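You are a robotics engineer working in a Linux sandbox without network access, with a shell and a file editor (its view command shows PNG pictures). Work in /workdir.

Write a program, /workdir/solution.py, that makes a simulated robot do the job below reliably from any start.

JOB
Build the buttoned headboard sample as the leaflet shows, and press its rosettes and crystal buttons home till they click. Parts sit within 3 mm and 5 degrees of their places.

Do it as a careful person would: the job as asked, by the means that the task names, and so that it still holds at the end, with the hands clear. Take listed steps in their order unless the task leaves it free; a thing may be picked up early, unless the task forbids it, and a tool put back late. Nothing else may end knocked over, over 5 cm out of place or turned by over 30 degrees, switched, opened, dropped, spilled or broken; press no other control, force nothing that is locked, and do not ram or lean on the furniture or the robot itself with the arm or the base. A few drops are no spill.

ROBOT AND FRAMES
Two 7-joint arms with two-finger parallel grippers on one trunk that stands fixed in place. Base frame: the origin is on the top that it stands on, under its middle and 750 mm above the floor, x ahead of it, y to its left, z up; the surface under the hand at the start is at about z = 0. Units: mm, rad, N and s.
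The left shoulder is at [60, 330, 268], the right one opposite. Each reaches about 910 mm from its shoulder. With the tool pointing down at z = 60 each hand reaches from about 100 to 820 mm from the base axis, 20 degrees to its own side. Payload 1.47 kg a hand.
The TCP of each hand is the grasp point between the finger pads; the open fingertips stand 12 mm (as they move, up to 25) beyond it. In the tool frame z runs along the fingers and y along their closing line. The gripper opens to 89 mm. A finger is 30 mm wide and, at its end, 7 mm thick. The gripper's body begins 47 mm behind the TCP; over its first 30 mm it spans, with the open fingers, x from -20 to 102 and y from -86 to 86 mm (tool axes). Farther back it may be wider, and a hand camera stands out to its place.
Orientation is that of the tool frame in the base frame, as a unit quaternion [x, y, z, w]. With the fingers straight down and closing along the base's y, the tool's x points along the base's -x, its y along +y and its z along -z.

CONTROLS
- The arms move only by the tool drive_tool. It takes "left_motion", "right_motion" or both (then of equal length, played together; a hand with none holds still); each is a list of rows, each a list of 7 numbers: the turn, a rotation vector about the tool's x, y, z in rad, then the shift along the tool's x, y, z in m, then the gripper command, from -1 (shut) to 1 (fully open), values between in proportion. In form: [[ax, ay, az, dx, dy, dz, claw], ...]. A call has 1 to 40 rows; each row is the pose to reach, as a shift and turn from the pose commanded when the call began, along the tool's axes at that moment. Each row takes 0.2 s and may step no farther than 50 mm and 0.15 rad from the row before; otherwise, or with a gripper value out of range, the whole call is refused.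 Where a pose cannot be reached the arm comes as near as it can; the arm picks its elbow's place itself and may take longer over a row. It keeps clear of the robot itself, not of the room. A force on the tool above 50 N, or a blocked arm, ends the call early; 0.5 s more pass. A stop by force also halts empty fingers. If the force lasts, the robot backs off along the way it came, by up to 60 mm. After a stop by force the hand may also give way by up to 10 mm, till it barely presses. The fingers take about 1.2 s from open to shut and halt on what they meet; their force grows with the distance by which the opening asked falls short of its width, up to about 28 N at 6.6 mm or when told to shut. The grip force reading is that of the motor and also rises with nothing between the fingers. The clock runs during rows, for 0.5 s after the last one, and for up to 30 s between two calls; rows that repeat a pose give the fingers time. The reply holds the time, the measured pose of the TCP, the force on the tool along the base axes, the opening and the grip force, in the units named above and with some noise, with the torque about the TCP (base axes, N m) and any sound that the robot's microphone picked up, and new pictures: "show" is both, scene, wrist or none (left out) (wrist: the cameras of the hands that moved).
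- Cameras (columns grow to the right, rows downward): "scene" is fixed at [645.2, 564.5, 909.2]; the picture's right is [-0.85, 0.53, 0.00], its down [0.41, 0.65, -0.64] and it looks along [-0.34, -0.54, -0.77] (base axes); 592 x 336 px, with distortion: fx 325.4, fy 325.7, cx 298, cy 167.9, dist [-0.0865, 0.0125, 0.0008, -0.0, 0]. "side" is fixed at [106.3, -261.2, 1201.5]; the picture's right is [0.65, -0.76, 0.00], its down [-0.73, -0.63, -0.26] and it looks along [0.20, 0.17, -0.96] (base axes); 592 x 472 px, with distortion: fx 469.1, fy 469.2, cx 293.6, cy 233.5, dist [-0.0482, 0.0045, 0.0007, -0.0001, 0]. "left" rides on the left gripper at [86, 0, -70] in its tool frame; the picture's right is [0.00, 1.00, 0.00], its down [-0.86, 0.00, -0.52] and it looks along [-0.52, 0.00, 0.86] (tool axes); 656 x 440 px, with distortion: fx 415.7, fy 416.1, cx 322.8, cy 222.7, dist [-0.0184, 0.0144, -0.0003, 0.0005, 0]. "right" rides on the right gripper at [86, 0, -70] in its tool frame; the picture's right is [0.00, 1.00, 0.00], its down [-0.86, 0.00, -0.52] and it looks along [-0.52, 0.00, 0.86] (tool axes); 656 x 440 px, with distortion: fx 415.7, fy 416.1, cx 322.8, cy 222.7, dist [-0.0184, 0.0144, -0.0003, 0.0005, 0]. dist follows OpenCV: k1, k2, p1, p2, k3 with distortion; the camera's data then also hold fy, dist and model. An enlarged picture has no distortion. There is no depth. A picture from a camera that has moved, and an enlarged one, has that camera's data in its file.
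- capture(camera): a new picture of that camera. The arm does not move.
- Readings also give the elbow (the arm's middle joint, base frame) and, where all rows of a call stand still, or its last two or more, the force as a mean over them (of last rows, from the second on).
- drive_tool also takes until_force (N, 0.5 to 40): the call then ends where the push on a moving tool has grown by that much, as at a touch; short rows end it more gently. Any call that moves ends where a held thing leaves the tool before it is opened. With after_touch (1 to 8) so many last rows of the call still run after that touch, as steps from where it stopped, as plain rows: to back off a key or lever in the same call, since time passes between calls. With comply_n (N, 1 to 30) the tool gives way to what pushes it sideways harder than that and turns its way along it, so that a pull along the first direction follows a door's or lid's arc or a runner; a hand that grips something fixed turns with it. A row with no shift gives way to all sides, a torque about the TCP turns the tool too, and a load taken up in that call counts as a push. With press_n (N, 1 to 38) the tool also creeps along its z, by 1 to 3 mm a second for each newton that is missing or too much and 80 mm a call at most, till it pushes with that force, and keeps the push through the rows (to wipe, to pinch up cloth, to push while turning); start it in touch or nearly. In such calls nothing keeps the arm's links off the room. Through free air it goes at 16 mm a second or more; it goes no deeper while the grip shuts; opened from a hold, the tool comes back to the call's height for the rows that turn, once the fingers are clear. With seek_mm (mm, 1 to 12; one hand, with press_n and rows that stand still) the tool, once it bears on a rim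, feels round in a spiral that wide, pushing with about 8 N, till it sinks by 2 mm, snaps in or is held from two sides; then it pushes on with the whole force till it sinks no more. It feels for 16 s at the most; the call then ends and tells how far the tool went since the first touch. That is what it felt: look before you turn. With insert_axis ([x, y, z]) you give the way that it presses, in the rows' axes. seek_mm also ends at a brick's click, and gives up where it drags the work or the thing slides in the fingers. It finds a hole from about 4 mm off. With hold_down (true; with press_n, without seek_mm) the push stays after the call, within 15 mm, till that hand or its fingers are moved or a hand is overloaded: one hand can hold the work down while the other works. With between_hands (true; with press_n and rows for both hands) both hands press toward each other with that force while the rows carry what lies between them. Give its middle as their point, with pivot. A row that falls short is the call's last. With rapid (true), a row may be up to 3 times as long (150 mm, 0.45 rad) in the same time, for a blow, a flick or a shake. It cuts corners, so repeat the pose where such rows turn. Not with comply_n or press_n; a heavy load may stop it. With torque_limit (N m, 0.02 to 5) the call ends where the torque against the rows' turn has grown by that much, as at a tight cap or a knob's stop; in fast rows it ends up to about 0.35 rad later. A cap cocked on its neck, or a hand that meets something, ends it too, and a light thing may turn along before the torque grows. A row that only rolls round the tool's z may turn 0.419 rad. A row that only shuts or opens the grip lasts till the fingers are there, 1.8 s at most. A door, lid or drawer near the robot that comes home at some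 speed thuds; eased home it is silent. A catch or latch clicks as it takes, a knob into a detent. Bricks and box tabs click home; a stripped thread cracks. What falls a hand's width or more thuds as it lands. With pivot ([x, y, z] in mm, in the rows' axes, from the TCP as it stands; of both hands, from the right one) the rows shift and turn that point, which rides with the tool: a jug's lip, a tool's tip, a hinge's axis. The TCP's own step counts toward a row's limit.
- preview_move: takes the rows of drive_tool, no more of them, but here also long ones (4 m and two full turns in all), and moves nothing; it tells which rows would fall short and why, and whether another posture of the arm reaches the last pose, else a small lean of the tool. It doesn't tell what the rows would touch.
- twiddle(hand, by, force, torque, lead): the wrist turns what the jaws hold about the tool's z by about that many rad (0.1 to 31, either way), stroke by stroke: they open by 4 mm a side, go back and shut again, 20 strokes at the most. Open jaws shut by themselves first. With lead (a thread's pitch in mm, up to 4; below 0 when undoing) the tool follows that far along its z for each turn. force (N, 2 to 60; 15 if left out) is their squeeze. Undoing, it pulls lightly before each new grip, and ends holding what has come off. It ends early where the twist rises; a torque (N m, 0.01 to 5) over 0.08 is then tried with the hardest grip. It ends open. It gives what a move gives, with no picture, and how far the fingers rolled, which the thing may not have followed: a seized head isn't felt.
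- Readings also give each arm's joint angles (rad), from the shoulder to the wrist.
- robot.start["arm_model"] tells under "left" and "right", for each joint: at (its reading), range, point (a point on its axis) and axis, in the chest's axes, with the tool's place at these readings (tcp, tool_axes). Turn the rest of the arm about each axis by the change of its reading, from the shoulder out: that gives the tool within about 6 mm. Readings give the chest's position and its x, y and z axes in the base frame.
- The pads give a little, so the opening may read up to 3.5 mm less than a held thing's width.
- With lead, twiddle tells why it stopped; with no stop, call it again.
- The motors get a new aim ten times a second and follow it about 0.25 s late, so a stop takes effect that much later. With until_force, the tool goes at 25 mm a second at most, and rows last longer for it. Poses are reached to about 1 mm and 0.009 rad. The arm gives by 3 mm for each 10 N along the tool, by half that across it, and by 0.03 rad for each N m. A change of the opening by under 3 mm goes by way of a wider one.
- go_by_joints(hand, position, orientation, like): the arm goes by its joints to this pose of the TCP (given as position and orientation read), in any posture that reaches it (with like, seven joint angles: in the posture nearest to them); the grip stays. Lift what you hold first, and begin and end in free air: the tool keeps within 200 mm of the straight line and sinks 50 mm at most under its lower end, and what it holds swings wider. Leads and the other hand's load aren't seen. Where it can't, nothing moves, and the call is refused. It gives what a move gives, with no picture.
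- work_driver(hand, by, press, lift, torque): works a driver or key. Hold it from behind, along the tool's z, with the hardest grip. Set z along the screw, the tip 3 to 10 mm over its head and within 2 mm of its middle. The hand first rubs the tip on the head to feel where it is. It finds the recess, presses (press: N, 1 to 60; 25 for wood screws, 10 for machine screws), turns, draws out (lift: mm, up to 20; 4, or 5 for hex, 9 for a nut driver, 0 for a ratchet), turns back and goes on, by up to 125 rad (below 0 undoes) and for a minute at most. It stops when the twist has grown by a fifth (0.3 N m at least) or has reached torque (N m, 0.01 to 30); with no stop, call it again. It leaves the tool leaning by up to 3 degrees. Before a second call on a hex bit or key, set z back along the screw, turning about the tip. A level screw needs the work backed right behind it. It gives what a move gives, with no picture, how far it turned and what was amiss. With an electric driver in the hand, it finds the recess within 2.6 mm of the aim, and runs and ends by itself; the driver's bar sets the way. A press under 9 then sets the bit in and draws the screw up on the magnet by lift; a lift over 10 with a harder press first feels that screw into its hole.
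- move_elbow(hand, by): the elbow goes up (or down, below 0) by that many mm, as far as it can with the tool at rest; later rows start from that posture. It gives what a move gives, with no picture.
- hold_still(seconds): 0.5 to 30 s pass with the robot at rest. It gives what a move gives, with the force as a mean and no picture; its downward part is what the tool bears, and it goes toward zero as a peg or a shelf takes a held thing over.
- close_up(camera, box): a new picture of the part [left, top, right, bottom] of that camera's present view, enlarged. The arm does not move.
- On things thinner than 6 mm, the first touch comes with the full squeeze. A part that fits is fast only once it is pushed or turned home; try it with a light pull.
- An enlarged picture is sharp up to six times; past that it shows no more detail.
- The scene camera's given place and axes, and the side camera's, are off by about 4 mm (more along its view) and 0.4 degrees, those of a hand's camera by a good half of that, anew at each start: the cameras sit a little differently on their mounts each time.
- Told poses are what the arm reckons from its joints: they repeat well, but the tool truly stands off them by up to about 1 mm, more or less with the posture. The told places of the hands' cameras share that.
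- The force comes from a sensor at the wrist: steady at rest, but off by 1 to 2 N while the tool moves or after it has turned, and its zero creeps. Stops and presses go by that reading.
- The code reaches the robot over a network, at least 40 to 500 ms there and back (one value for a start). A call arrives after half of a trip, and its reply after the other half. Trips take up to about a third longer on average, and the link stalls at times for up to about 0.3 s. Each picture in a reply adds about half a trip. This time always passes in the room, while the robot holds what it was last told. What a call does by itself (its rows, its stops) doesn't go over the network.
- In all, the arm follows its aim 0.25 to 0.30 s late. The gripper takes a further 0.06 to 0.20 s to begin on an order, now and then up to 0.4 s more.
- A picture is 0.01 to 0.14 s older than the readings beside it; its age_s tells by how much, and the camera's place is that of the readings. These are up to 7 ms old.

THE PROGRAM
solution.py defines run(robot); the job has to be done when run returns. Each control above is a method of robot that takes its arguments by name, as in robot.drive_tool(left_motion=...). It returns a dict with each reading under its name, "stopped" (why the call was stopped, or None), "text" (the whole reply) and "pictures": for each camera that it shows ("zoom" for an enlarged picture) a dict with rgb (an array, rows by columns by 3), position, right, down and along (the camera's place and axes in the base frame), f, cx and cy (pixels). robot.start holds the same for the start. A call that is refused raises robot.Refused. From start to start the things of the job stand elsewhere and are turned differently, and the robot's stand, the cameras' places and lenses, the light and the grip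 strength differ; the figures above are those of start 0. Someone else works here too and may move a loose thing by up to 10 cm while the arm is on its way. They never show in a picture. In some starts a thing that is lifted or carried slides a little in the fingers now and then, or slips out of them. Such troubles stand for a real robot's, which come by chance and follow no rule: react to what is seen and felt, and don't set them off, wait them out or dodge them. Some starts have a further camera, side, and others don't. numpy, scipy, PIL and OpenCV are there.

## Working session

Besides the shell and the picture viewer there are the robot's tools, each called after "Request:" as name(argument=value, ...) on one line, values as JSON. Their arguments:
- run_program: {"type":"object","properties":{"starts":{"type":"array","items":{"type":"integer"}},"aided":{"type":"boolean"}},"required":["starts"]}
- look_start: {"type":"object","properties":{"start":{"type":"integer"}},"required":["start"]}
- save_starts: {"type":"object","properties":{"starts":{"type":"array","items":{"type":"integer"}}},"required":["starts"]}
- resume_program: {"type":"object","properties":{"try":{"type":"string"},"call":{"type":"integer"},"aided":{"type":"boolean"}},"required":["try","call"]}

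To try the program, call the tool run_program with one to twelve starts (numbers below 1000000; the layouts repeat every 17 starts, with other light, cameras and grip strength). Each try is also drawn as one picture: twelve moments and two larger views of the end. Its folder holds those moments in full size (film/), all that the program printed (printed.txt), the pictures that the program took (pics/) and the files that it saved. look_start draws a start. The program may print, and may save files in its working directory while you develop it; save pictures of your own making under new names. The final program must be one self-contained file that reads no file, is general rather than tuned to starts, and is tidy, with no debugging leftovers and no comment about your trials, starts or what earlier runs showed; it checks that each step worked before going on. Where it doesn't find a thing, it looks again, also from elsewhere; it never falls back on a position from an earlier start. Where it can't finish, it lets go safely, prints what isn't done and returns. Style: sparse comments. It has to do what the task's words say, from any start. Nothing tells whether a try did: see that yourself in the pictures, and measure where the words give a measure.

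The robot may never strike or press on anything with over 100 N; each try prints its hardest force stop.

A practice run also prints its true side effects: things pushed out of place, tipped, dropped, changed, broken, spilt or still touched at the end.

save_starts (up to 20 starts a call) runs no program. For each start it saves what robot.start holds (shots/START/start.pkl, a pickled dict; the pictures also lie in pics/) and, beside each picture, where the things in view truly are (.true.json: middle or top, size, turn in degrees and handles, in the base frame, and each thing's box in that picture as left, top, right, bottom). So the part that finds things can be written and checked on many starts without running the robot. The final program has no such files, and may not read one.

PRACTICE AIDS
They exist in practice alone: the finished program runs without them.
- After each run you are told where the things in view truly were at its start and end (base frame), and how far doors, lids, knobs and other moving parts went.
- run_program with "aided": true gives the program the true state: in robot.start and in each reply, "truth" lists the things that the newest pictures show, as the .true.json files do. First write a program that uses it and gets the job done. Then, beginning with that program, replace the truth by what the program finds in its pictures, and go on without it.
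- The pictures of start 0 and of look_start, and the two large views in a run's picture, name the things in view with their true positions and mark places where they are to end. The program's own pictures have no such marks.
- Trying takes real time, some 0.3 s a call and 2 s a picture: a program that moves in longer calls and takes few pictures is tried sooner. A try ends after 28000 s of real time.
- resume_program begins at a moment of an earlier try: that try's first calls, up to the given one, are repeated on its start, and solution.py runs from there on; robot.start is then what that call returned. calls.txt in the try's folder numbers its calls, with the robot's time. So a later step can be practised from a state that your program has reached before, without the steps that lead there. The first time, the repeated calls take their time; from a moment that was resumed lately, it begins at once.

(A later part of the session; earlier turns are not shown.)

View /workdir/dev/m.png

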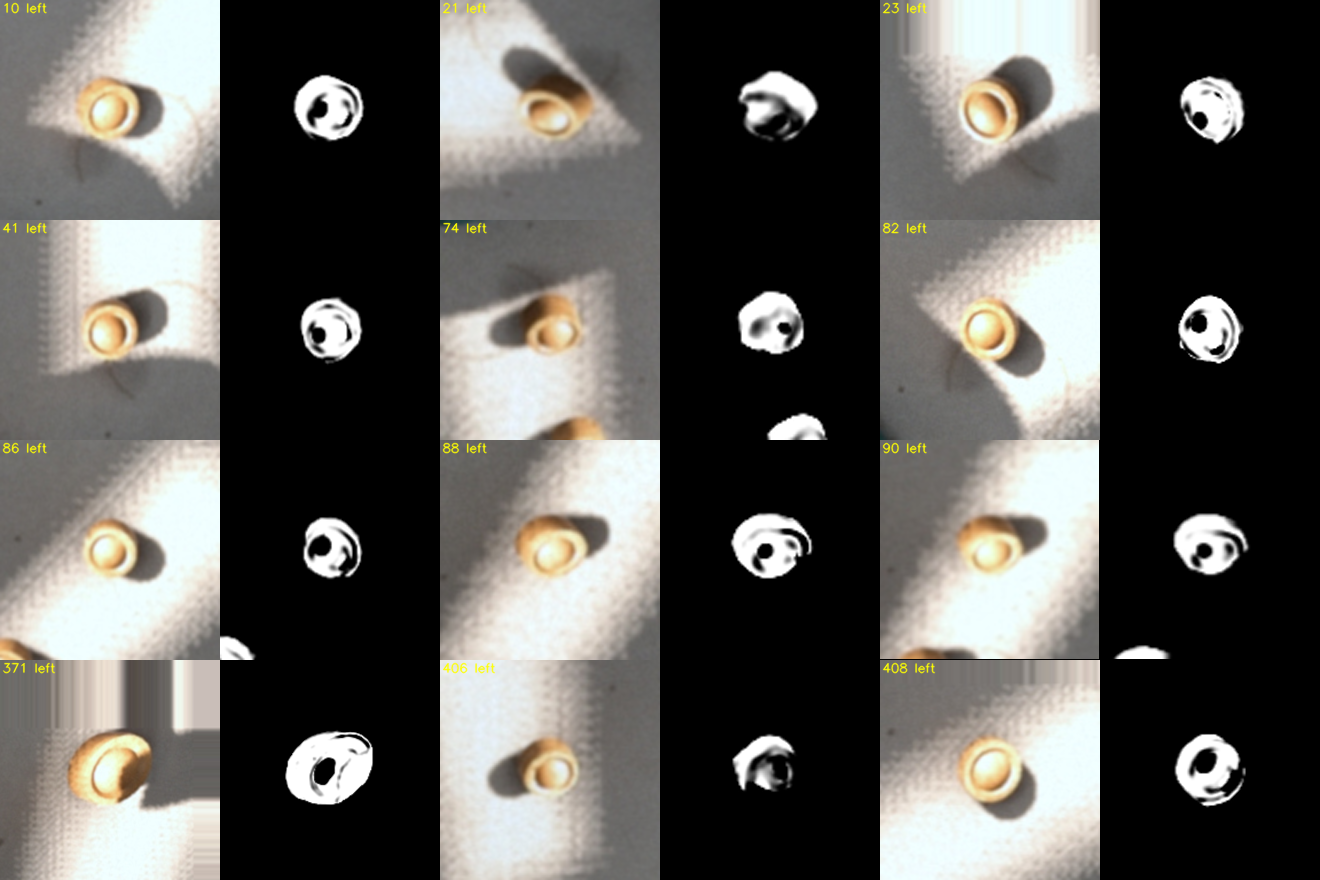

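```bash
cd /workdir; wc -l dev/src/*.py; cat dev/src/a_geometry.py; cat dev/src/d_view.py
```

```text
   128 dev/src/a_geometry.py
   124 dev/src/b_parts.py
    76 dev/src/c_hand_shape.py
   102 dev/src/d_view.py
   201 dev/src/e_fit.py
   265 dev/src/f_find.py
    70 dev/src/g_arm.py
   286 dev/src/h_plan.py
   188 dev/src/i_hand.py
   718 dev/src/j_job.py
  2158 total
"""Builds the buttoned headboard sample: stiles, rails, rosettes, pads and crystal buttons, in the leaflet's order."""
from collections import Counter
from contextlib import suppress
from dataclasses import dataclass
from functools import cached_property, lru_cache
from itertools import islice, product

import cv2
import numpy as np
from numpy.lib.stride_tricks import sliding_window_view
from scipy.ndimage import gaussian_filter1d
from scipy.optimize import differential_evolution, least_squares, linear_sum_assignment
from scipy.spatial.transform import Rotation

PI = np.pi
YAWS = np.arange(12) * PI / 6


# ---------------------------------------------------------------- poses

def rz(a):
    c, s, o = np.cos(a), np.sin(a), np.zeros(np.shape(a))
    return np.stack([c, -s, o, s, c, o, o, o, o + 1], -1).reshape(np.shape(a) + (3, 3))


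def ry(a):
    c, s, o = np.cos(a), np.sin(a), np.zeros(np.shape(a))
    return np.stack([c, o, s, o, o + 1, o, -s, o, c], -1).reshape(np.shape(a) + (3, 3))


def wrap(a):
    return (a + PI) % (2 * PI) - PI


def pose(p=(0, 0, 0), R=np.eye(3)):
    T = np.eye(4)
    T[:3, :3], T[:3, 3] = R, p
    return T


def flat(x, y, z=0.0, yaw=0.0):
    return pose((x, y, z), rz(yaw))


def twist(d):
    return pose(d[:3], Rotation.from_rotvec(d[3:]).as_matrix())


def rolled(a):
    return twist([0, 0, 0, a, 0, 0])


def least_turn(a, b):
    """The turn that takes the direction a to b."""
    axis = np.cross(a, b)
    return Rotation.from_rotvec(unit(axis) * np.arctan2(np.linalg.norm(axis), np.dot(a, b))).as_matrix()


def square_up(axes):
    u, _, vt = np.linalg.svd(np.array(axes, float).T)
    return u @ vt


def inv(T):
    return pose(-T[:3, :3].T @ T[:3, 3], T[:3, :3].T)


def apply(T, P):
    return np.asarray(P, float) @ T[:3, :3].T + T[:3, 3]


def raised(T, by):
    return pose((0, 0, by)) @ T


def yaw_of(T):
    return np.arctan2(T[1, 0], T[0, 0])


def turn_between(A, B):
    return Rotation.from_matrix(A[:3, :3].T @ B[:3, :3]).as_rotvec()


def apart(A, B):
    return np.linalg.norm(A[:2, 3] - B[:2, 3])


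def downward(yaw, tilt=0.0):
    """Tool axes with the fingers down; a positive tilt lowers the camera."""
    return rz(yaw) @ ry(-tilt) @ np.diag([-1.0, 1.0, -1.0])


def box(xs, ys, zs):
    return np.array(list(product(xs, ys, zs)), float)


def lattice(spans, step):
    return box(*[np.linspace(a, b, int(np.ceil(abs(b - a) / step)) + 1) for a, b in spans])


def slab(length, width, *zs):
    return box((-length / 2, length / 2), (-width / 2, width / 2), zs)


def ring(r, z, x=0.0, y=0.0, n=24):
    a = np.arange(n) * 2 * PI / n
    return np.stack([x + r * np.cos(a), y + r * np.sin(a), np.full(n, float(z))], 1)


def unit(v):
    return v / (np.linalg.norm(v, axis=-1, keepdims=True) + 1e-9)


def ramp(x, low, high):
    return np.clip((x - low) / (high - low), 0, 1)


def directions(count):
    """Evenly spread over a ball, from straight up to straight down."""
    k = np.arange(count)
    z = 1 - 2 * k / (count - 1)
    return np.stack([np.sqrt(1 - z * z) * np.cos(2.4 * k), np.sqrt(1 - z * z) * np.sin(2.4 * k), z], 1)


def turned(*profile, x=0.0, y=0.0):
    return np.vstack([ring(r, z, x, y) for r, z in profile])


# ---------------------------------------------------------------- pictures

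def log_colours(rgb, blur):
    return np.log(cv2.GaussianBlur(rgb.astype(np.float32), (0, 0), blur) + 8).transpose(2, 0, 1)


class WhiteBalance:
    """The gains that undo a camera's colour cast; from high up, the commonest tint is that of the grey table."""
    TINTS = np.arange(-0.8, 0.801, 0.01)

    def __init__(self):
        self.counts = np.zeros((len(self.TINTS) - 1,) * 2)

    def learn(self, rgb):
        r, g, b = log_colours(rgb[::2, ::2], 1)
        lit = (g > 3.9) & (np.max([r, g, b], 0) < 5.5)
        self.counts += np.histogram2d((r - g)[lit], (g - b)[lit], self.TINTS)[0]

    @property
    def gains(self):
        counts = cv2.GaussianBlur(self.counts, (0, 0), 1.5)
        redder, yellower = self.TINTS[list(np.unravel_index(counts.argmax(), counts.shape))] + 0.005
        return np.exp([-1.06 * redder, 0, 1.06 * yellower])


class View:
    """A hand camera's picture. `offset` (how the camera truly sits on its mount) is shared with the hand."""

    def __init__(self, picture, gains, offset, opening):
        self.rgb = np.uint8(np.clip(picture['rgb'] * gains + 0.5, 0, 255))
        self.white = np.maximum(220 * np.minimum(gains, 1), np.percentile(self.rgb[::4, ::4], 99.7, axis=(0, 1)))
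        self.offset, self.opening = offset, opening
        self.told = pose(picture['position'], square_up([picture[k] for k in ('right', 'down', 'along')]))
        self.tool = self.told @ inv(MOUNT)
        self.f = np.array([picture['f'], picture.get('fy', picture['f'])])
        self.centre = np.array([picture['cx'], picture['cy']])
        self.lens = picture.get('dist', np.zeros(5))
        self.layers = {}

    @property
    def T(self):
        return self.told @ self.offset

    def pix(self, X):
        d = apply(inv(self.T), X)
        depth = np.maximum(d[..., 2], 5.0)
        x, y = d[..., 0] / depth, d[..., 1] / depth
        k1, k2, p1, p2, k3 = self.lens
        r = np.minimum(x * x + y * y, 1.5)
        gain = 1 + r * (k1 + r * (k2 + r * k3))
        x1, y1 = np.clip(x, -1.2, 1.2), np.clip(y, -1.2, 1.2)
        bent = np.stack([x * gain + 2 * p1 * x1 * y1 + p2 * (r + 2 * x1 * x1),
                         y * gain + p1 * (r + 2 * y1 * y1) + 2 * p2 * x1 * y1], -1)
        return bent * self.f + self.centre

    def hull(self, X):
        return cv2.convexHull(np.clip(self.pix(X), -20000, 20000).astype(np.float32))[:, 0]

    @cached_property
    def clear(self):
        """Where the picture shows the room and not the fingers."""
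        mask = np.full(self.rgb.shape[:2], 255, np.uint8)
        for block in finger_blocks(self.opening):
            cv2.fillConvexPoly(mask, np.round(self.hull(apply(self.tool, box(*block)))).astype(np.int32), 0)
        return cv2.erode(mask, np.ones((7, 7)), borderValue=0)

    @property
    def burnt(self):
        return np.float32(ramp(cv2.blur(self.rgb, (3, 3)) / self.white, (0.82, 0.88, 0.75), (0.93, 0.97, 0.85)))

    @cached_property
    def tones(self):
        """Per pixel: log brightness, and how much redder and yellower it is than the grey table."""
        r, g, b = log_colours(self.rgb, 0.7)
        tint = cv2.GaussianBlur(np.dstack([r - g, g - b]), (0, 0), 1)
        grey = (np.abs(tint) < (0.06, 0.09)).all(2) & (g > 4.2) & (r < 5.5)
        if grey.mean() > 0.05:
            tint -= np.median(tint[grey], axis=0)
        # Sunlit wood burns out in red, then in green; the blue that it lacks still tells its tint.
        burnt = self.burnt * ramp(tint[..., 1:], 0.04, 0.1)
        tint[..., 1] += burnt[..., 1] * np.maximum(0, 0.3 - tint[..., 1])
        tint[..., 0] += burnt[..., 0] * np.maximum(0, 0.75 * tint[..., 1] - tint[..., 0])
        return np.float16((r + g + b) / 3), np.float16(tint)


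@lru_cache(10)
def slopes(view):
    """The picture's gradients along its columns and rows, in brightness and two colour differences."""
    fine, level = (cv2.GaussianBlur(view.rgb.astype(np.float32), (0, 0), blur) + 8 for blur in (0.6, 5))
    mix = np.float32([[1 / 3, 1 / 3, 1 / 3], [2, -2, 0], [0, 2, -2]])
    return [cv2.transform(cv2.Sobel(fine, cv2.CV_32F, dx, 1 - dx) / (8 * level), mix) for dx in (1, 0)]


def sample(image, uv):
    """The image's values at the pixels uv; bytes come as shares of one."""
    uv = np.asarray(uv, np.float32)
    if not len(uv):
        return np.zeros((0, 1) + image.shape[2:])
    values = cv2.remap(image, uv if uv.ndim == 3 else uv[:, None], None, cv2.INTER_LINEAR)
    return values / np.float32(255) if image.dtype == np.uint8 else values
```

```bash
cd /workdir; cat dev/src/b_parts.py dev/src/c_hand_shape.py dev/src/e_fit.py
```

```text
# ---------------------------------------------------------------- the parts

@dataclass
class Shape:
    """A thing in its own axes (origin under its middle): convex solids, rims (x, y, z, radius) and creases."""
    solids: tuple = ()
    rims: tuple = ()
    creases: tuple = ()

    @cached_property
    def points(self):
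        return np.vstack(self.solids)

    @cached_property
    def size(self):
        return np.ptp(self.points, axis=0)

    @cached_property
    def bounds(self):
        """For each solid its box's middle, half size and the radius of its upright edges."""
        halves = [np.ptp(solid, axis=0) / 2 for solid in self.solids]
        return [(solid.min(0) + half, half, half[0] * (len(solid) >= 48)) for solid, half in zip(self.solids, halves)]

    @cached_property
    def cloud(self):
        cuts = [lattice(zip(middle - half, middle + half), 12) for middle, half, radius in self.bounds if not radius]
        return np.vstack(cuts or [self.points[::2]])


def round_crease(r, z, facing):
    """Points on a circular edge, its directions there, and which way (outward, upward) the surface faces."""
    points = ring(r, z, n=24 if r < 8 else 48)
    return np.stack([points, points * (1, 1, 0) @ rz(PI / 2).T / r, ring(*facing, n=len(points))])


def crystal_cut(girdle, star, table, apex):
    """The same for the edges between a crystal's facets."""
    a, b, c = ring(*girdle, n=12), ring(*star, n=24)[1::2], ring(*table, n=12)
    before = np.roll(b, 1, 0)
    edges = [(a, np.roll(a, 1, 0), 3), (a, b, 3), (a, before, 3), (b, before, 4), (c, b, 1), (c, before, 1),
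             (c, np.roll(c, 1, 0), 2), (c, (0, 0, apex), 1)]
    marks = [(p + (q - p) * (k + 0.7) / (n + 0.4), q - p) for p, q, n in edges for k in range(n)]
    points, along = (np.vstack(column) for column in zip(*marks))
    return np.stack([points, unit(along), unit(points - (0, 0, 28))])


BOARD_TOP, FRAME_TOP, DOWEL_TOP, PAD_TOP, PAD_DIMPLE, BUTTON_HEAD = 18.0, 36.0, 47.0, 43.0, 19.3, 40.25
DOWELS = list(product((-99.0, 99.0), (-129.0, 129.0)))
SOCKETS = list(product((38.0, -38.0), (-84.75, -28.25, 28.25, 84.75)))
PAD = Shape((np.vstack([slab(163, 56, 0), slab(161, 56, 15.2), slab(161, 53, 17.5), slab(156, 41, 22.5),
                        slab(146, 32, 25)]),),
            ((-38, 0, PAD_DIMPLE, 4.65), (38, 0, PAD_DIMPLE, 4.65)))
BUTTON = (turned((7.5, 31), (15, 37), (15, 43.5), (10.3, 47.4), (4.9, 49.6)), turned((2.9, 0), (2.9, 31)))
SHAPES = {
    'board': Shape((slab(230, 290, 1, BOARD_TOP),), tuple((x, y, BOARD_TOP, 3.5) for x, y in SOCKETS)),
    'dowel': Shape((turned((4, BOARD_TOP), (4, DOWEL_TOP - 3), (2.5, DOWEL_TOP)),)),
    'stile': Shape((slab(230, 32, 0, 9), slab(166, 32, 9, 18)), ((-99, 0, 9, 5), (99, 0, 9, 5))),
    'rail': Shape((slab(290, 32, 9, 18), slab(226, 32, 0, 9)), ((-129, 0, 18, 5), (129, 0, 18, 5))),
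    'rosette': Shape((turned((14, 0), (14, 12.5), (13.6, 14), (11, 14.8), (2, 18)),),
                     ((0, 0, 14, 13.6), (0, 0, 14.8, 11), (0, 0, 13.6, 9)),
                     (round_crease(14, 0, (0.7, -0.7)), round_crease(4.3, 0, (0, -1)))),
    'pink pad': PAD,
    'teal pad': PAD,
    'button': Shape(BUTTON, ((0, 0, 43.5, 15), (0, 0, 43.5, 13.8))),
    'crystal': Shape(BUTTON, ((0, 0, 43.5, 15),),
                     (crystal_cut((14.3, 43.3), (10.5, 47.4), (5, 49.6), 50.2), round_crease(15, 37, (0.9, -0.43)),
                      round_crease(2.9, 0, (0, -1)))),
    'holder': Shape((slab(350, 40, 1, 26.5),), tuple((44 * i - 154, 0, 26.5, 4) for i in range(8))),
    'leaflet': Shape((box((0, 3), (-210, 210), (0, 310)),)),
    'arm base': Shape((turned((66, 0), (66, 330)), box((-125, -40), (-16, 16), (20, 60)))),
    'mast foot': Shape((turned((46, 0), (46, 102)), box((-130, 71), (-26, 26), (102, 122)))),
    'mast': Shape((turned((24, 0), (24, 700)),)),
    'wall': Shape((box((0, 300), (-2000, 2000), (-100, 1500)),)),
}
BARS, ROUND = ('stile', 'rail'), ('rosette', 'button')


@dataclass(eq=False)
class Part:
    kind: str
    T: np.ndarray
    score: float = 0.0
    studied: bool = False

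    @property
    def shape(self):
        return SHAPES[self.kind]

    @property
    def middle(self):
        return apply(self.T, (0, 0, BUTTON_HEAD if self.shape.solids is BUTTON else self.shape.size[2] / 2))

    @property
    def frame(self):
        return pose(self.middle, self.T[:3, :3])

    @property
    def lean(self):
        return np.arccos(np.clip(self.T[2, 2], -1, 1))

    @property
    def upper_side(self):
        """Which of a long part's sides is up, in quarter turns from its top."""
        return 0 if self.kind in ROUND else round(np.arctan2(*self.T[2, 1:3]) * 2 / PI)

    @property
    def lowest(self):
        return apply(self.T, self.shape.points)[:, 2].min()

    def moved(self, middle, turn=np.eye(3)):
        return Part(self.kind, pose(middle, turn) @ pose(-self.middle) @ self.T, self.score, self.studied)


# Where each part belongs in the board's axes, in the leaflet's order.
SEATS = ([Part('stile', flat(0, y, BOARD_TOP)) for y in (129, -129)]
         + [Part('rail', flat(x, 0, BOARD_TOP, PI / 2)) for x in (99, -99)]
         + [Part('rosette', flat(x, y, FRAME_TOP)) for x, y in DOWELS]
         + [Part('pink pad', flat(0, y, BOARD_TOP)) for y in (84.75, -84.75)]
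         + [Part('teal pad', flat(0, y, BOARD_TOP)) for y in (28.25, -28.25)]
         + [Part('button', flat(x, y, 6)) for x, y in SOCKETS])
ROBOT = [Part('arm base', flat(60, 330)), Part('arm base', flat(60, -330)), Part('mast foot', flat(0, 0)),
         Part('mast', pose((0, 0, 120), ry(-0.33)))]


# ---------------------------------------------------------------- the hand's shape, and room for it

MOUNT = pose((85.7, 0, -70.26), square_up([(0, 1, 0), (-0.856, 0, -0.517), (-0.517, 0, 0.856)]))
FULL_OPENING, FINGER_HALF = 89.0, 15.5


def fingertip(opening):
    """How far the fingertips stand beyond the TCP; they swing on links 55 mm long."""
    return np.sqrt(55.0 ** 2 - (opening / 2 - 9.0) ** 2) - 30.0


def finger_blocks(opening, layers=((FINGER_HALF, 7.5, 0, 50), (9, 15, 9, 55))):
    tip = fingertip(opening)
    return [((-half, half), (side * opening / 2, side * (opening / 2 + thick)), (tip - top, tip - low))
            for side in (-1, 1) for half, thick, low, top in layers]


@lru_cache(None)
def finger_points(opening):
    return np.vstack([lattice(block, 8) for block in finger_blocks(opening)])


@lru_cache(None)
def body_points(opening):
    blocks = finger_blocks(opening, ((17, 26, 46, 70),)) + [
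        ((-20, 20), (-60, 60), (-77, -47)), ((-36, 36), (-52, 52), (-150, -77)), ((62, 103), (-23, 23), (-100, -59))]
    wrist = turned((45, -130), (58, -170), (58, -230), (58, -290))[::2]
    return np.vstack([lattice(block, 24) for block in blocks] + [wrist])


class Obstacles:
    def __init__(self, parts):
        solids = [(inv(part.T @ pose(middle)), half, radius)
                  for part in parts for middle, half, radius in part.shape.bounds]
        self.into, self.half, self.radius = (np.array(column) for column in zip(*solids))

    def distances(self, points, which):
        into, radius = self.into[which], self.radius[which, None]
        out = np.abs(points @ into[:, :3, :3].transpose(0, 2, 1) + into[:, None, :3, 3]) - self.half[which, None]
        x, y, z = out[..., 0] + radius, out[..., 1] + radius, out[..., 2]
        side = np.hypot(np.maximum(x, 0), np.maximum(y, 0)) + np.minimum(np.maximum(x, y), 0) - radius
        return np.hypot(np.maximum(side, 0), np.maximum(z, 0)) + np.minimum(np.maximum(side, z), 0)

    def gap(self, points):
        """How near the points come to any obstacle; 40 mm counts as far."""
        middle = points.mean(0)
        near = self.distances(middle[None], slice(None))[:, 0] < np.linalg.norm(points - middle, axis=1).max() + 40
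        return self.distances(points, near).min(initial=40.0)

    def hand_gap(self, T, opening):
        """Room for the hand at T; its body needs more of it than the fingers do."""
        body = apply(T, body_points(opening))
        return min(self.gap(apply(T, finger_points(opening))), self.gap(body) - 3, body[:, 2].min() - 8)


def lowered(part, obstacles):
    """The part, brought straight down on what lies under it."""
    while min(part.lowest, obstacles.gap(apply(part.T, part.shape.cloud))) > 3:
        part = part.moved(part.middle - (0, 0, 3))
    return part


COLUMNS = Obstacles(ROBOT)
# The robot keeps balls round a hand (x, y, z, radius) off upright rods in its body (x, y, foot, top, radius).
BALLS = np.array([(0, 21, 13, 37), (0, -21, 13, 37), (0, 61, -52, 30), (0, -61, -52, 30), (0, 0, -135, 48)])
RODS = np.array([(77, 330, 54, 76, 49), (77, -330, 54, 76, 49), (68, 330, 119, 293, 45), (68, -330, 119, 293, 45),
                 (0, 0, 45, 45, 38)])


def leeway(*poses):
    """How far the hand stays from where the robot would stop it."""
    x, y, z = np.stack([apply(T, BALLS[:, :3]) for T in poses]).T[..., None]
    away = np.linalg.norm([x - RODS[:, 0], y - RODS[:, 1], z - np.clip(z, RODS[:, 2], RODS[:, 3])], axis=0)
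    return (away - BALLS[:, 3, None, None] - RODS[:, 4]).min()


# ---------------------------------------------------------------- fitting outlines to pictures

def within(hull, uv, margin):
    side = np.roll(hull, -1, 0) - hull
    outward = unit(side[:, ::-1] * (1, -1))
    return (uv @ outward.T - (hull * outward).sum(1)).max(1) < margin


def hidden(view, P, other):
    """Which of the points lie behind the other thing."""
    behind = np.zeros(len(P), bool)
    eye, local = apply(inv(other.T), view.T[:3, 3]), apply(inv(other.T), P)
    for solid, (middle, half, _) in zip(other.shape.solids, other.shape.bounds):
        cuts = (np.array([middle - half - 1, middle + half + 1])[:, None] - eye) / (local - eye + 1e-9)
        enter, leave = cuts.min(0).max(1), cuts.max(0).min(1)
        crossed = (enter < np.minimum(leave, 1)) & (leave > 0)
        if crossed.any():
            solid = apply(other.T, solid)
            behind |= crossed & (P[:, 2] < solid[:, 2].max() - 1) & within(view.hull(solid), view.pix(P), 2)
    return behind


def outline(view, part, others=()):
    """Points on the part's visible silhouette and rims, and the picture's normals there."""
    solids = [apply(part.T, solid) for solid in part.shape.solids]
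    points, tangents, eye = [], [], apply(inv(part.T), view.T[:3, 3])
    for solid in solids:
        uv = view.pix(solid).astype(np.float32)
        a = cv2.convexHull(uv, returnPoints=False)[:, 0]
        b = np.roll(a, -1)
        way = np.r_[0, np.cumsum(np.linalg.norm(uv[b] - uv[a], axis=1).clip(1e-3, 900))]
        at = np.interp(np.arange(1, way[-1], np.clip(way[-1] / 160, 2, 7)), way, np.arange(len(way)))
        i = at.astype(int)
        along = solid[b[i]] - solid[a[i]]
        P = solid[a[i]] + (at - i)[:, None] * along
        shown = np.ones(len(P), bool)
        for other, own in zip(solids, part.shape.solids):
            if other is not solid:
                in_front = np.maximum((P - part.T[:3, 3]) @ part.T[:3, 2], eye[2]) < own[:, 2].min() - 9.5
                shown &= in_front | ~within(view.hull(other), view.pix(P), -0.3)
        points.append(P[shown])
        tangents.append(along[shown])
    if part.T[:3, 2] @ (view.T[:3, 3] - part.middle) > 0:
        for x, y, z, r in part.shape.rims:
            spokes = ring(1, 0, n=24 if r < 8 else 48)
            for solid, own in zip(solids, part.shape.solids):
                if own[:, 2].min() >= z:
                    spokes = spokes[~within(view.hull(solid), view.pix(apply(part.T, (x, y, z) + r * spokes)), 2)]
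            points.append(apply(part.T, (x, y, z) + r * spokes))
            tangents.append(spokes @ (part.T[:3, :3] @ rz(PI / 2)).T)
    for P, along, facing in part.shape.creases:
        shown = (unit(eye - P) * facing).sum(1) > 0.15
        points.append(apply(part.T, P[shown]))
        tangents.append(along[shown] @ part.T[:3, :3].T)
    P, along = np.vstack(points + [np.zeros((0, 3))]), np.vstack(tangents + [np.zeros((0, 3))])
    uv = view.pix(P)
    shown = sample(view.clear, uv)[:, 0] > 0.99
    for other in others:
        if other is not part and apart(other.T, part.T) < 60 + (other.shape.size.max() + part.shape.size.max()) / 2:
            shown &= ~hidden(view, P, other)
    along = view.pix(P + 0.1 * unit(along)) - uv
    return P[shown], unit(along[shown, ::-1] * (1, -1))


def edge_strength(view, at, normals):
    """How strongly the picture changes along the normals, at a table of pixels."""
    gx, gy = (sample(slope, at) for slope in slopes(view))
    across = ((gx * normals[..., :1] + gy * normals[..., 1:]) ** 2).sum(2)
    return across ** 1.5 / ((gx * gx + gy * gy).sum(2) + 1e-9)


def read_edges(views, parts, others, frame, span, reach):
    """For outline points: pixels moved by each freedom of `frame`, and the edge profile across the outline."""
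    rates, profiles = [np.zeros((0, len(np.flatnonzero(span))))], [np.zeros((0, len(reach)))]
    for view, part in product(views, parts):
        P, normals = outline(view, part, others)
        if len(P):
            uv = view.pix(P)
            nudges = [frame @ twist(0.01 * step) @ inv(frame) for step in np.diag(span) if step.any()]
            rates.append(np.stack([((view.pix(apply(D, P)) - uv) * normals).sum(1) * 100 for D in nudges], 1))
            profiles.append(edge_strength(view, uv[:, None] + reach[:, None] * normals[:, None], normals[:, None]))
    return np.vstack(rates), np.vstack(profiles)


def search_edges(rates, profiles):
    """The move, in units of the span, that lays most of the outline on edges."""
    rng, middle = np.random.default_rng(0), profiles.shape[1] // 2
    votes = profiles / (profiles + 0.03)
    best = np.zeros(rates.shape[1])
    spread = np.sqrt((rates ** 2).sum(1).mean())
    for scale in (1.0, 0.4, 0.15):
        field = gaussian_filter1d(votes, max(0.6, 0.09 * scale * spread), axis=1, mode='constant')
        moves = best + scale * rng.uniform(-1, 1, (1200, len(best))) * np.linspace(0, 1, 1200)[:, None] ** 0.15
        at = np.clip(np.rint(rates @ moves.T).astype(int) + middle, 0, 2 * middle)
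        best = moves[(np.take_along_axis(field, at, 1).mean(0) - 0.01 * (moves ** 2).mean(1)).argmax()]
    return best


def fit(views, parts, span, others=(), frame=None, search=True):
    """Moves the parts as one onto the pictures' edges, by about `span` (shift and turn in `frame`) at the most.

    Returns the move, the share of the outline that then lies on edges, and the number of outline points in view.
    """
    frame = pose(parts[0].middle) if frame is None else frame
    span, moved, share, count = np.array(span, float), np.zeros(6), 0.0, 0
    near = np.arange(-2.5, 2.6, 0.5)
    for stage in range(0 if search else 1, 4):
        D = frame @ twist(moved) @ inv(frame)
        shifted = {part: Part(part.kind, D @ part.T) for part in parts}
        rates, profiles = read_edges(views, shifted.values(), [shifted.get(p, p) for p in others], D @ frame, span,
                                     near if stage else np.arange(-48.0, 49))
        count = len(rates)
        if count < 20:
            return np.eye(4), 0.0, count
        if stage == 0:
            step = search_edges(rates[::1 + count // 700], profiles[::1 + count // 700])
        else:
            peak = (profiles * np.exp(-near ** 2 / 18))[:, 1:-1].argmax(1) + 1
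            a, b, c = (profiles[np.arange(count), peak + k] for k in (-1, 0, 1))
            gap = near[peak] + 0.25 * np.clip((c - a) / np.maximum(2 * b - a - c, 1e-6), -1, 1)
            trust = b ** 2 / (b ** 2 + 0.02 ** 2) * ((b >= a) & (b >= c))
            step = np.zeros(rates.shape[1])
            for _ in range(6):
                weight = trust / (1 + ((gap - rates @ step) / 0.7) ** 2)
                step = np.linalg.solve(rates.T @ (rates * weight[:, None]) + 4 * np.eye(len(step)),
                                       rates.T @ (weight * gap) - 4 * moved[span > 0] / span[span > 0])
            share = np.mean(trust / (1 + ((gap - rates @ step) / 1.5) ** 4))
        moved[span > 0] += step * span[span > 0]
    return frame @ twist(moved) @ inv(frame), share, count


def standing(kind, middle, axis, spin=0.0):
    """A round part with its middle here and this axis."""
    lean, toward = np.arccos(np.clip(axis[2], -1, 1)), np.arctan2(axis[1], axis[0])
    return Part(kind, pose(middle, rz(toward) @ ry(lean) @ rz(spin - toward)) @ pose(-Part(kind, np.eye(4)).middle))


def edge_matcher(view, middle, shifts, pitch=0.5):
    """Gives a function that sums the edges along a small part's outline, for each shift of the part from `middle`."""
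    centre = view.pix(middle)
    pixels = np.linalg.norm(view.pix(middle + pitch * view.T[:3, 0]) - centre)
    cells = np.rint((view.pix(middle + shifts) - centre) / pixels).astype(int)
    slide, room = np.abs(cells).max(), int(50 / pitch)
    at = centre + np.mgrid[-slide - room:slide + room + 1, -slide - room:slide + room + 1].T * pixels
    field = np.array([edge_strength(view, at, normal[:2]) for normal in ring(1, 0, n=16)[:8]], np.float32)
    field = np.array([cv2.GaussianBlur(layer / (layer + 0.03), (0, 0), 1.1) for layer in field])
    field = field * sample(view.clear, at)
    windows = sliding_window_view(field - field.mean(0), (2 * slide + 1,) * 2, (1, 2))

    def match(part):
        P, normals = outline(view, part)
        turn = np.rint(np.arctan2(*normals.T[::-1]) * 8 / PI).astype(int) % 8
        u, v = np.clip(np.rint((view.pix(P) - centre) / pixels).astype(int) + room, 0, 2 * room).T
        return windows[turn, v, u].sum(0)[tuple((cells + slide).T[::-1])], len(P)
    return match


def seek(views, kind, middle, axes, shifts):
    """Matches a round part to the pictures with each of the axes; gives the scored poses, the best first."""
    matchers, matches = [edge_matcher(view, middle, shifts) for view in views], []
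    for axis in axes:
        for spin in np.arange(4 if kind == 'crystal' and axis[2] > -0.2 else 1) * PI / 24:
            sums, counts = zip(*(match(standing(kind, middle, axis, spin)) for match in matchers))
            scores = sum(sums) / np.sqrt(len(views) * 200 * max(sum(counts), 1))
            matches.append(standing(kind, middle + shifts[scores.argmax()], axis, spin))
            matches[-1].score = scores.max()
    return sorted(matches, key=lambda match: -match.score)


def axes_near(axis, angle, step):
    axes = directions(int(4 * PI / step ** 2))
    return axes[axes @ axis > np.cos(angle)]


def any_round_pose(views, guess, others):
    """How a round part near the guess lies, whichever way that is."""
    kind, shifts = 'crystal' if guess.kind == 'button' else guess.kind, lattice([(-22, 22)] * 3, 1.3)
    room = np.min([Obstacles([other]).distances(guess.middle + shifts, slice(None)).min(0) for other in others], 0)
    shifts = shifts[room >= min(3, room.max())]
    matches, fits = seek(views, kind, guess.middle, directions(300), shifts), []
    for _ in range(3):
        axis = matches[0].T[:3, 2]
        part = seek(views, kind, matches[0].middle, axes_near(axis, 0.25, 0.08), lattice([(-7, 7)] * 3, 0.6))[0]
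        D, share, _ = fit(views, [part], (1.5, 1.5, 1.5, 0.08, 0.08, 0.05), others, part.frame, False)
        fits.append(Part(guess.kind, D @ part.T, share * np.sqrt(part.score / (0.16 if kind == 'crystal' else 0.3))))
        matches = [match for match in matches if match.T[:3, 2] @ axis < 0.9]
        trace('   round', fits[-1].middle, 'lean %.0f match %.3f share %.2f' % (np.degrees(part.lean), part.score, share))  #dbg
    return max(fits, key=lambda part: part.score)


def follow_button(view, button, axes, shifts, others=()):
    """The button as one picture shows it, with one of the axes and shifts; scored by its facets' match."""
    seen = seek([view], 'crystal', button.middle, axes, shifts)[0]
    rays = pose(seen.middle, least_turn((0, 0, 1), unit(view.T[:3, 3] - seen.middle)))
    D, _, _ = fit([view], [seen], (0.5, 0.5, 0, 0.05, 0.05, 0.05), others, rays, False)
    seen = Part('button', D @ seen.T, seen.score)
    trace('   follow', seen.middle - button.middle, 'turn %.3f match %.3f' % (np.arccos(min(1, seen.T[:3, 2] @ button.T[:3, 2])), seen.score))  #dbg
    turn = least_turn(button.T[:3, 2], seen.T[:3, 2]) if button.T[:3, 2] @ seen.T[:3, 2] < np.cos(0.05) else np.eye(3)
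    return Part('button', button.moved(seen.middle, turn).T, seen.score)
```

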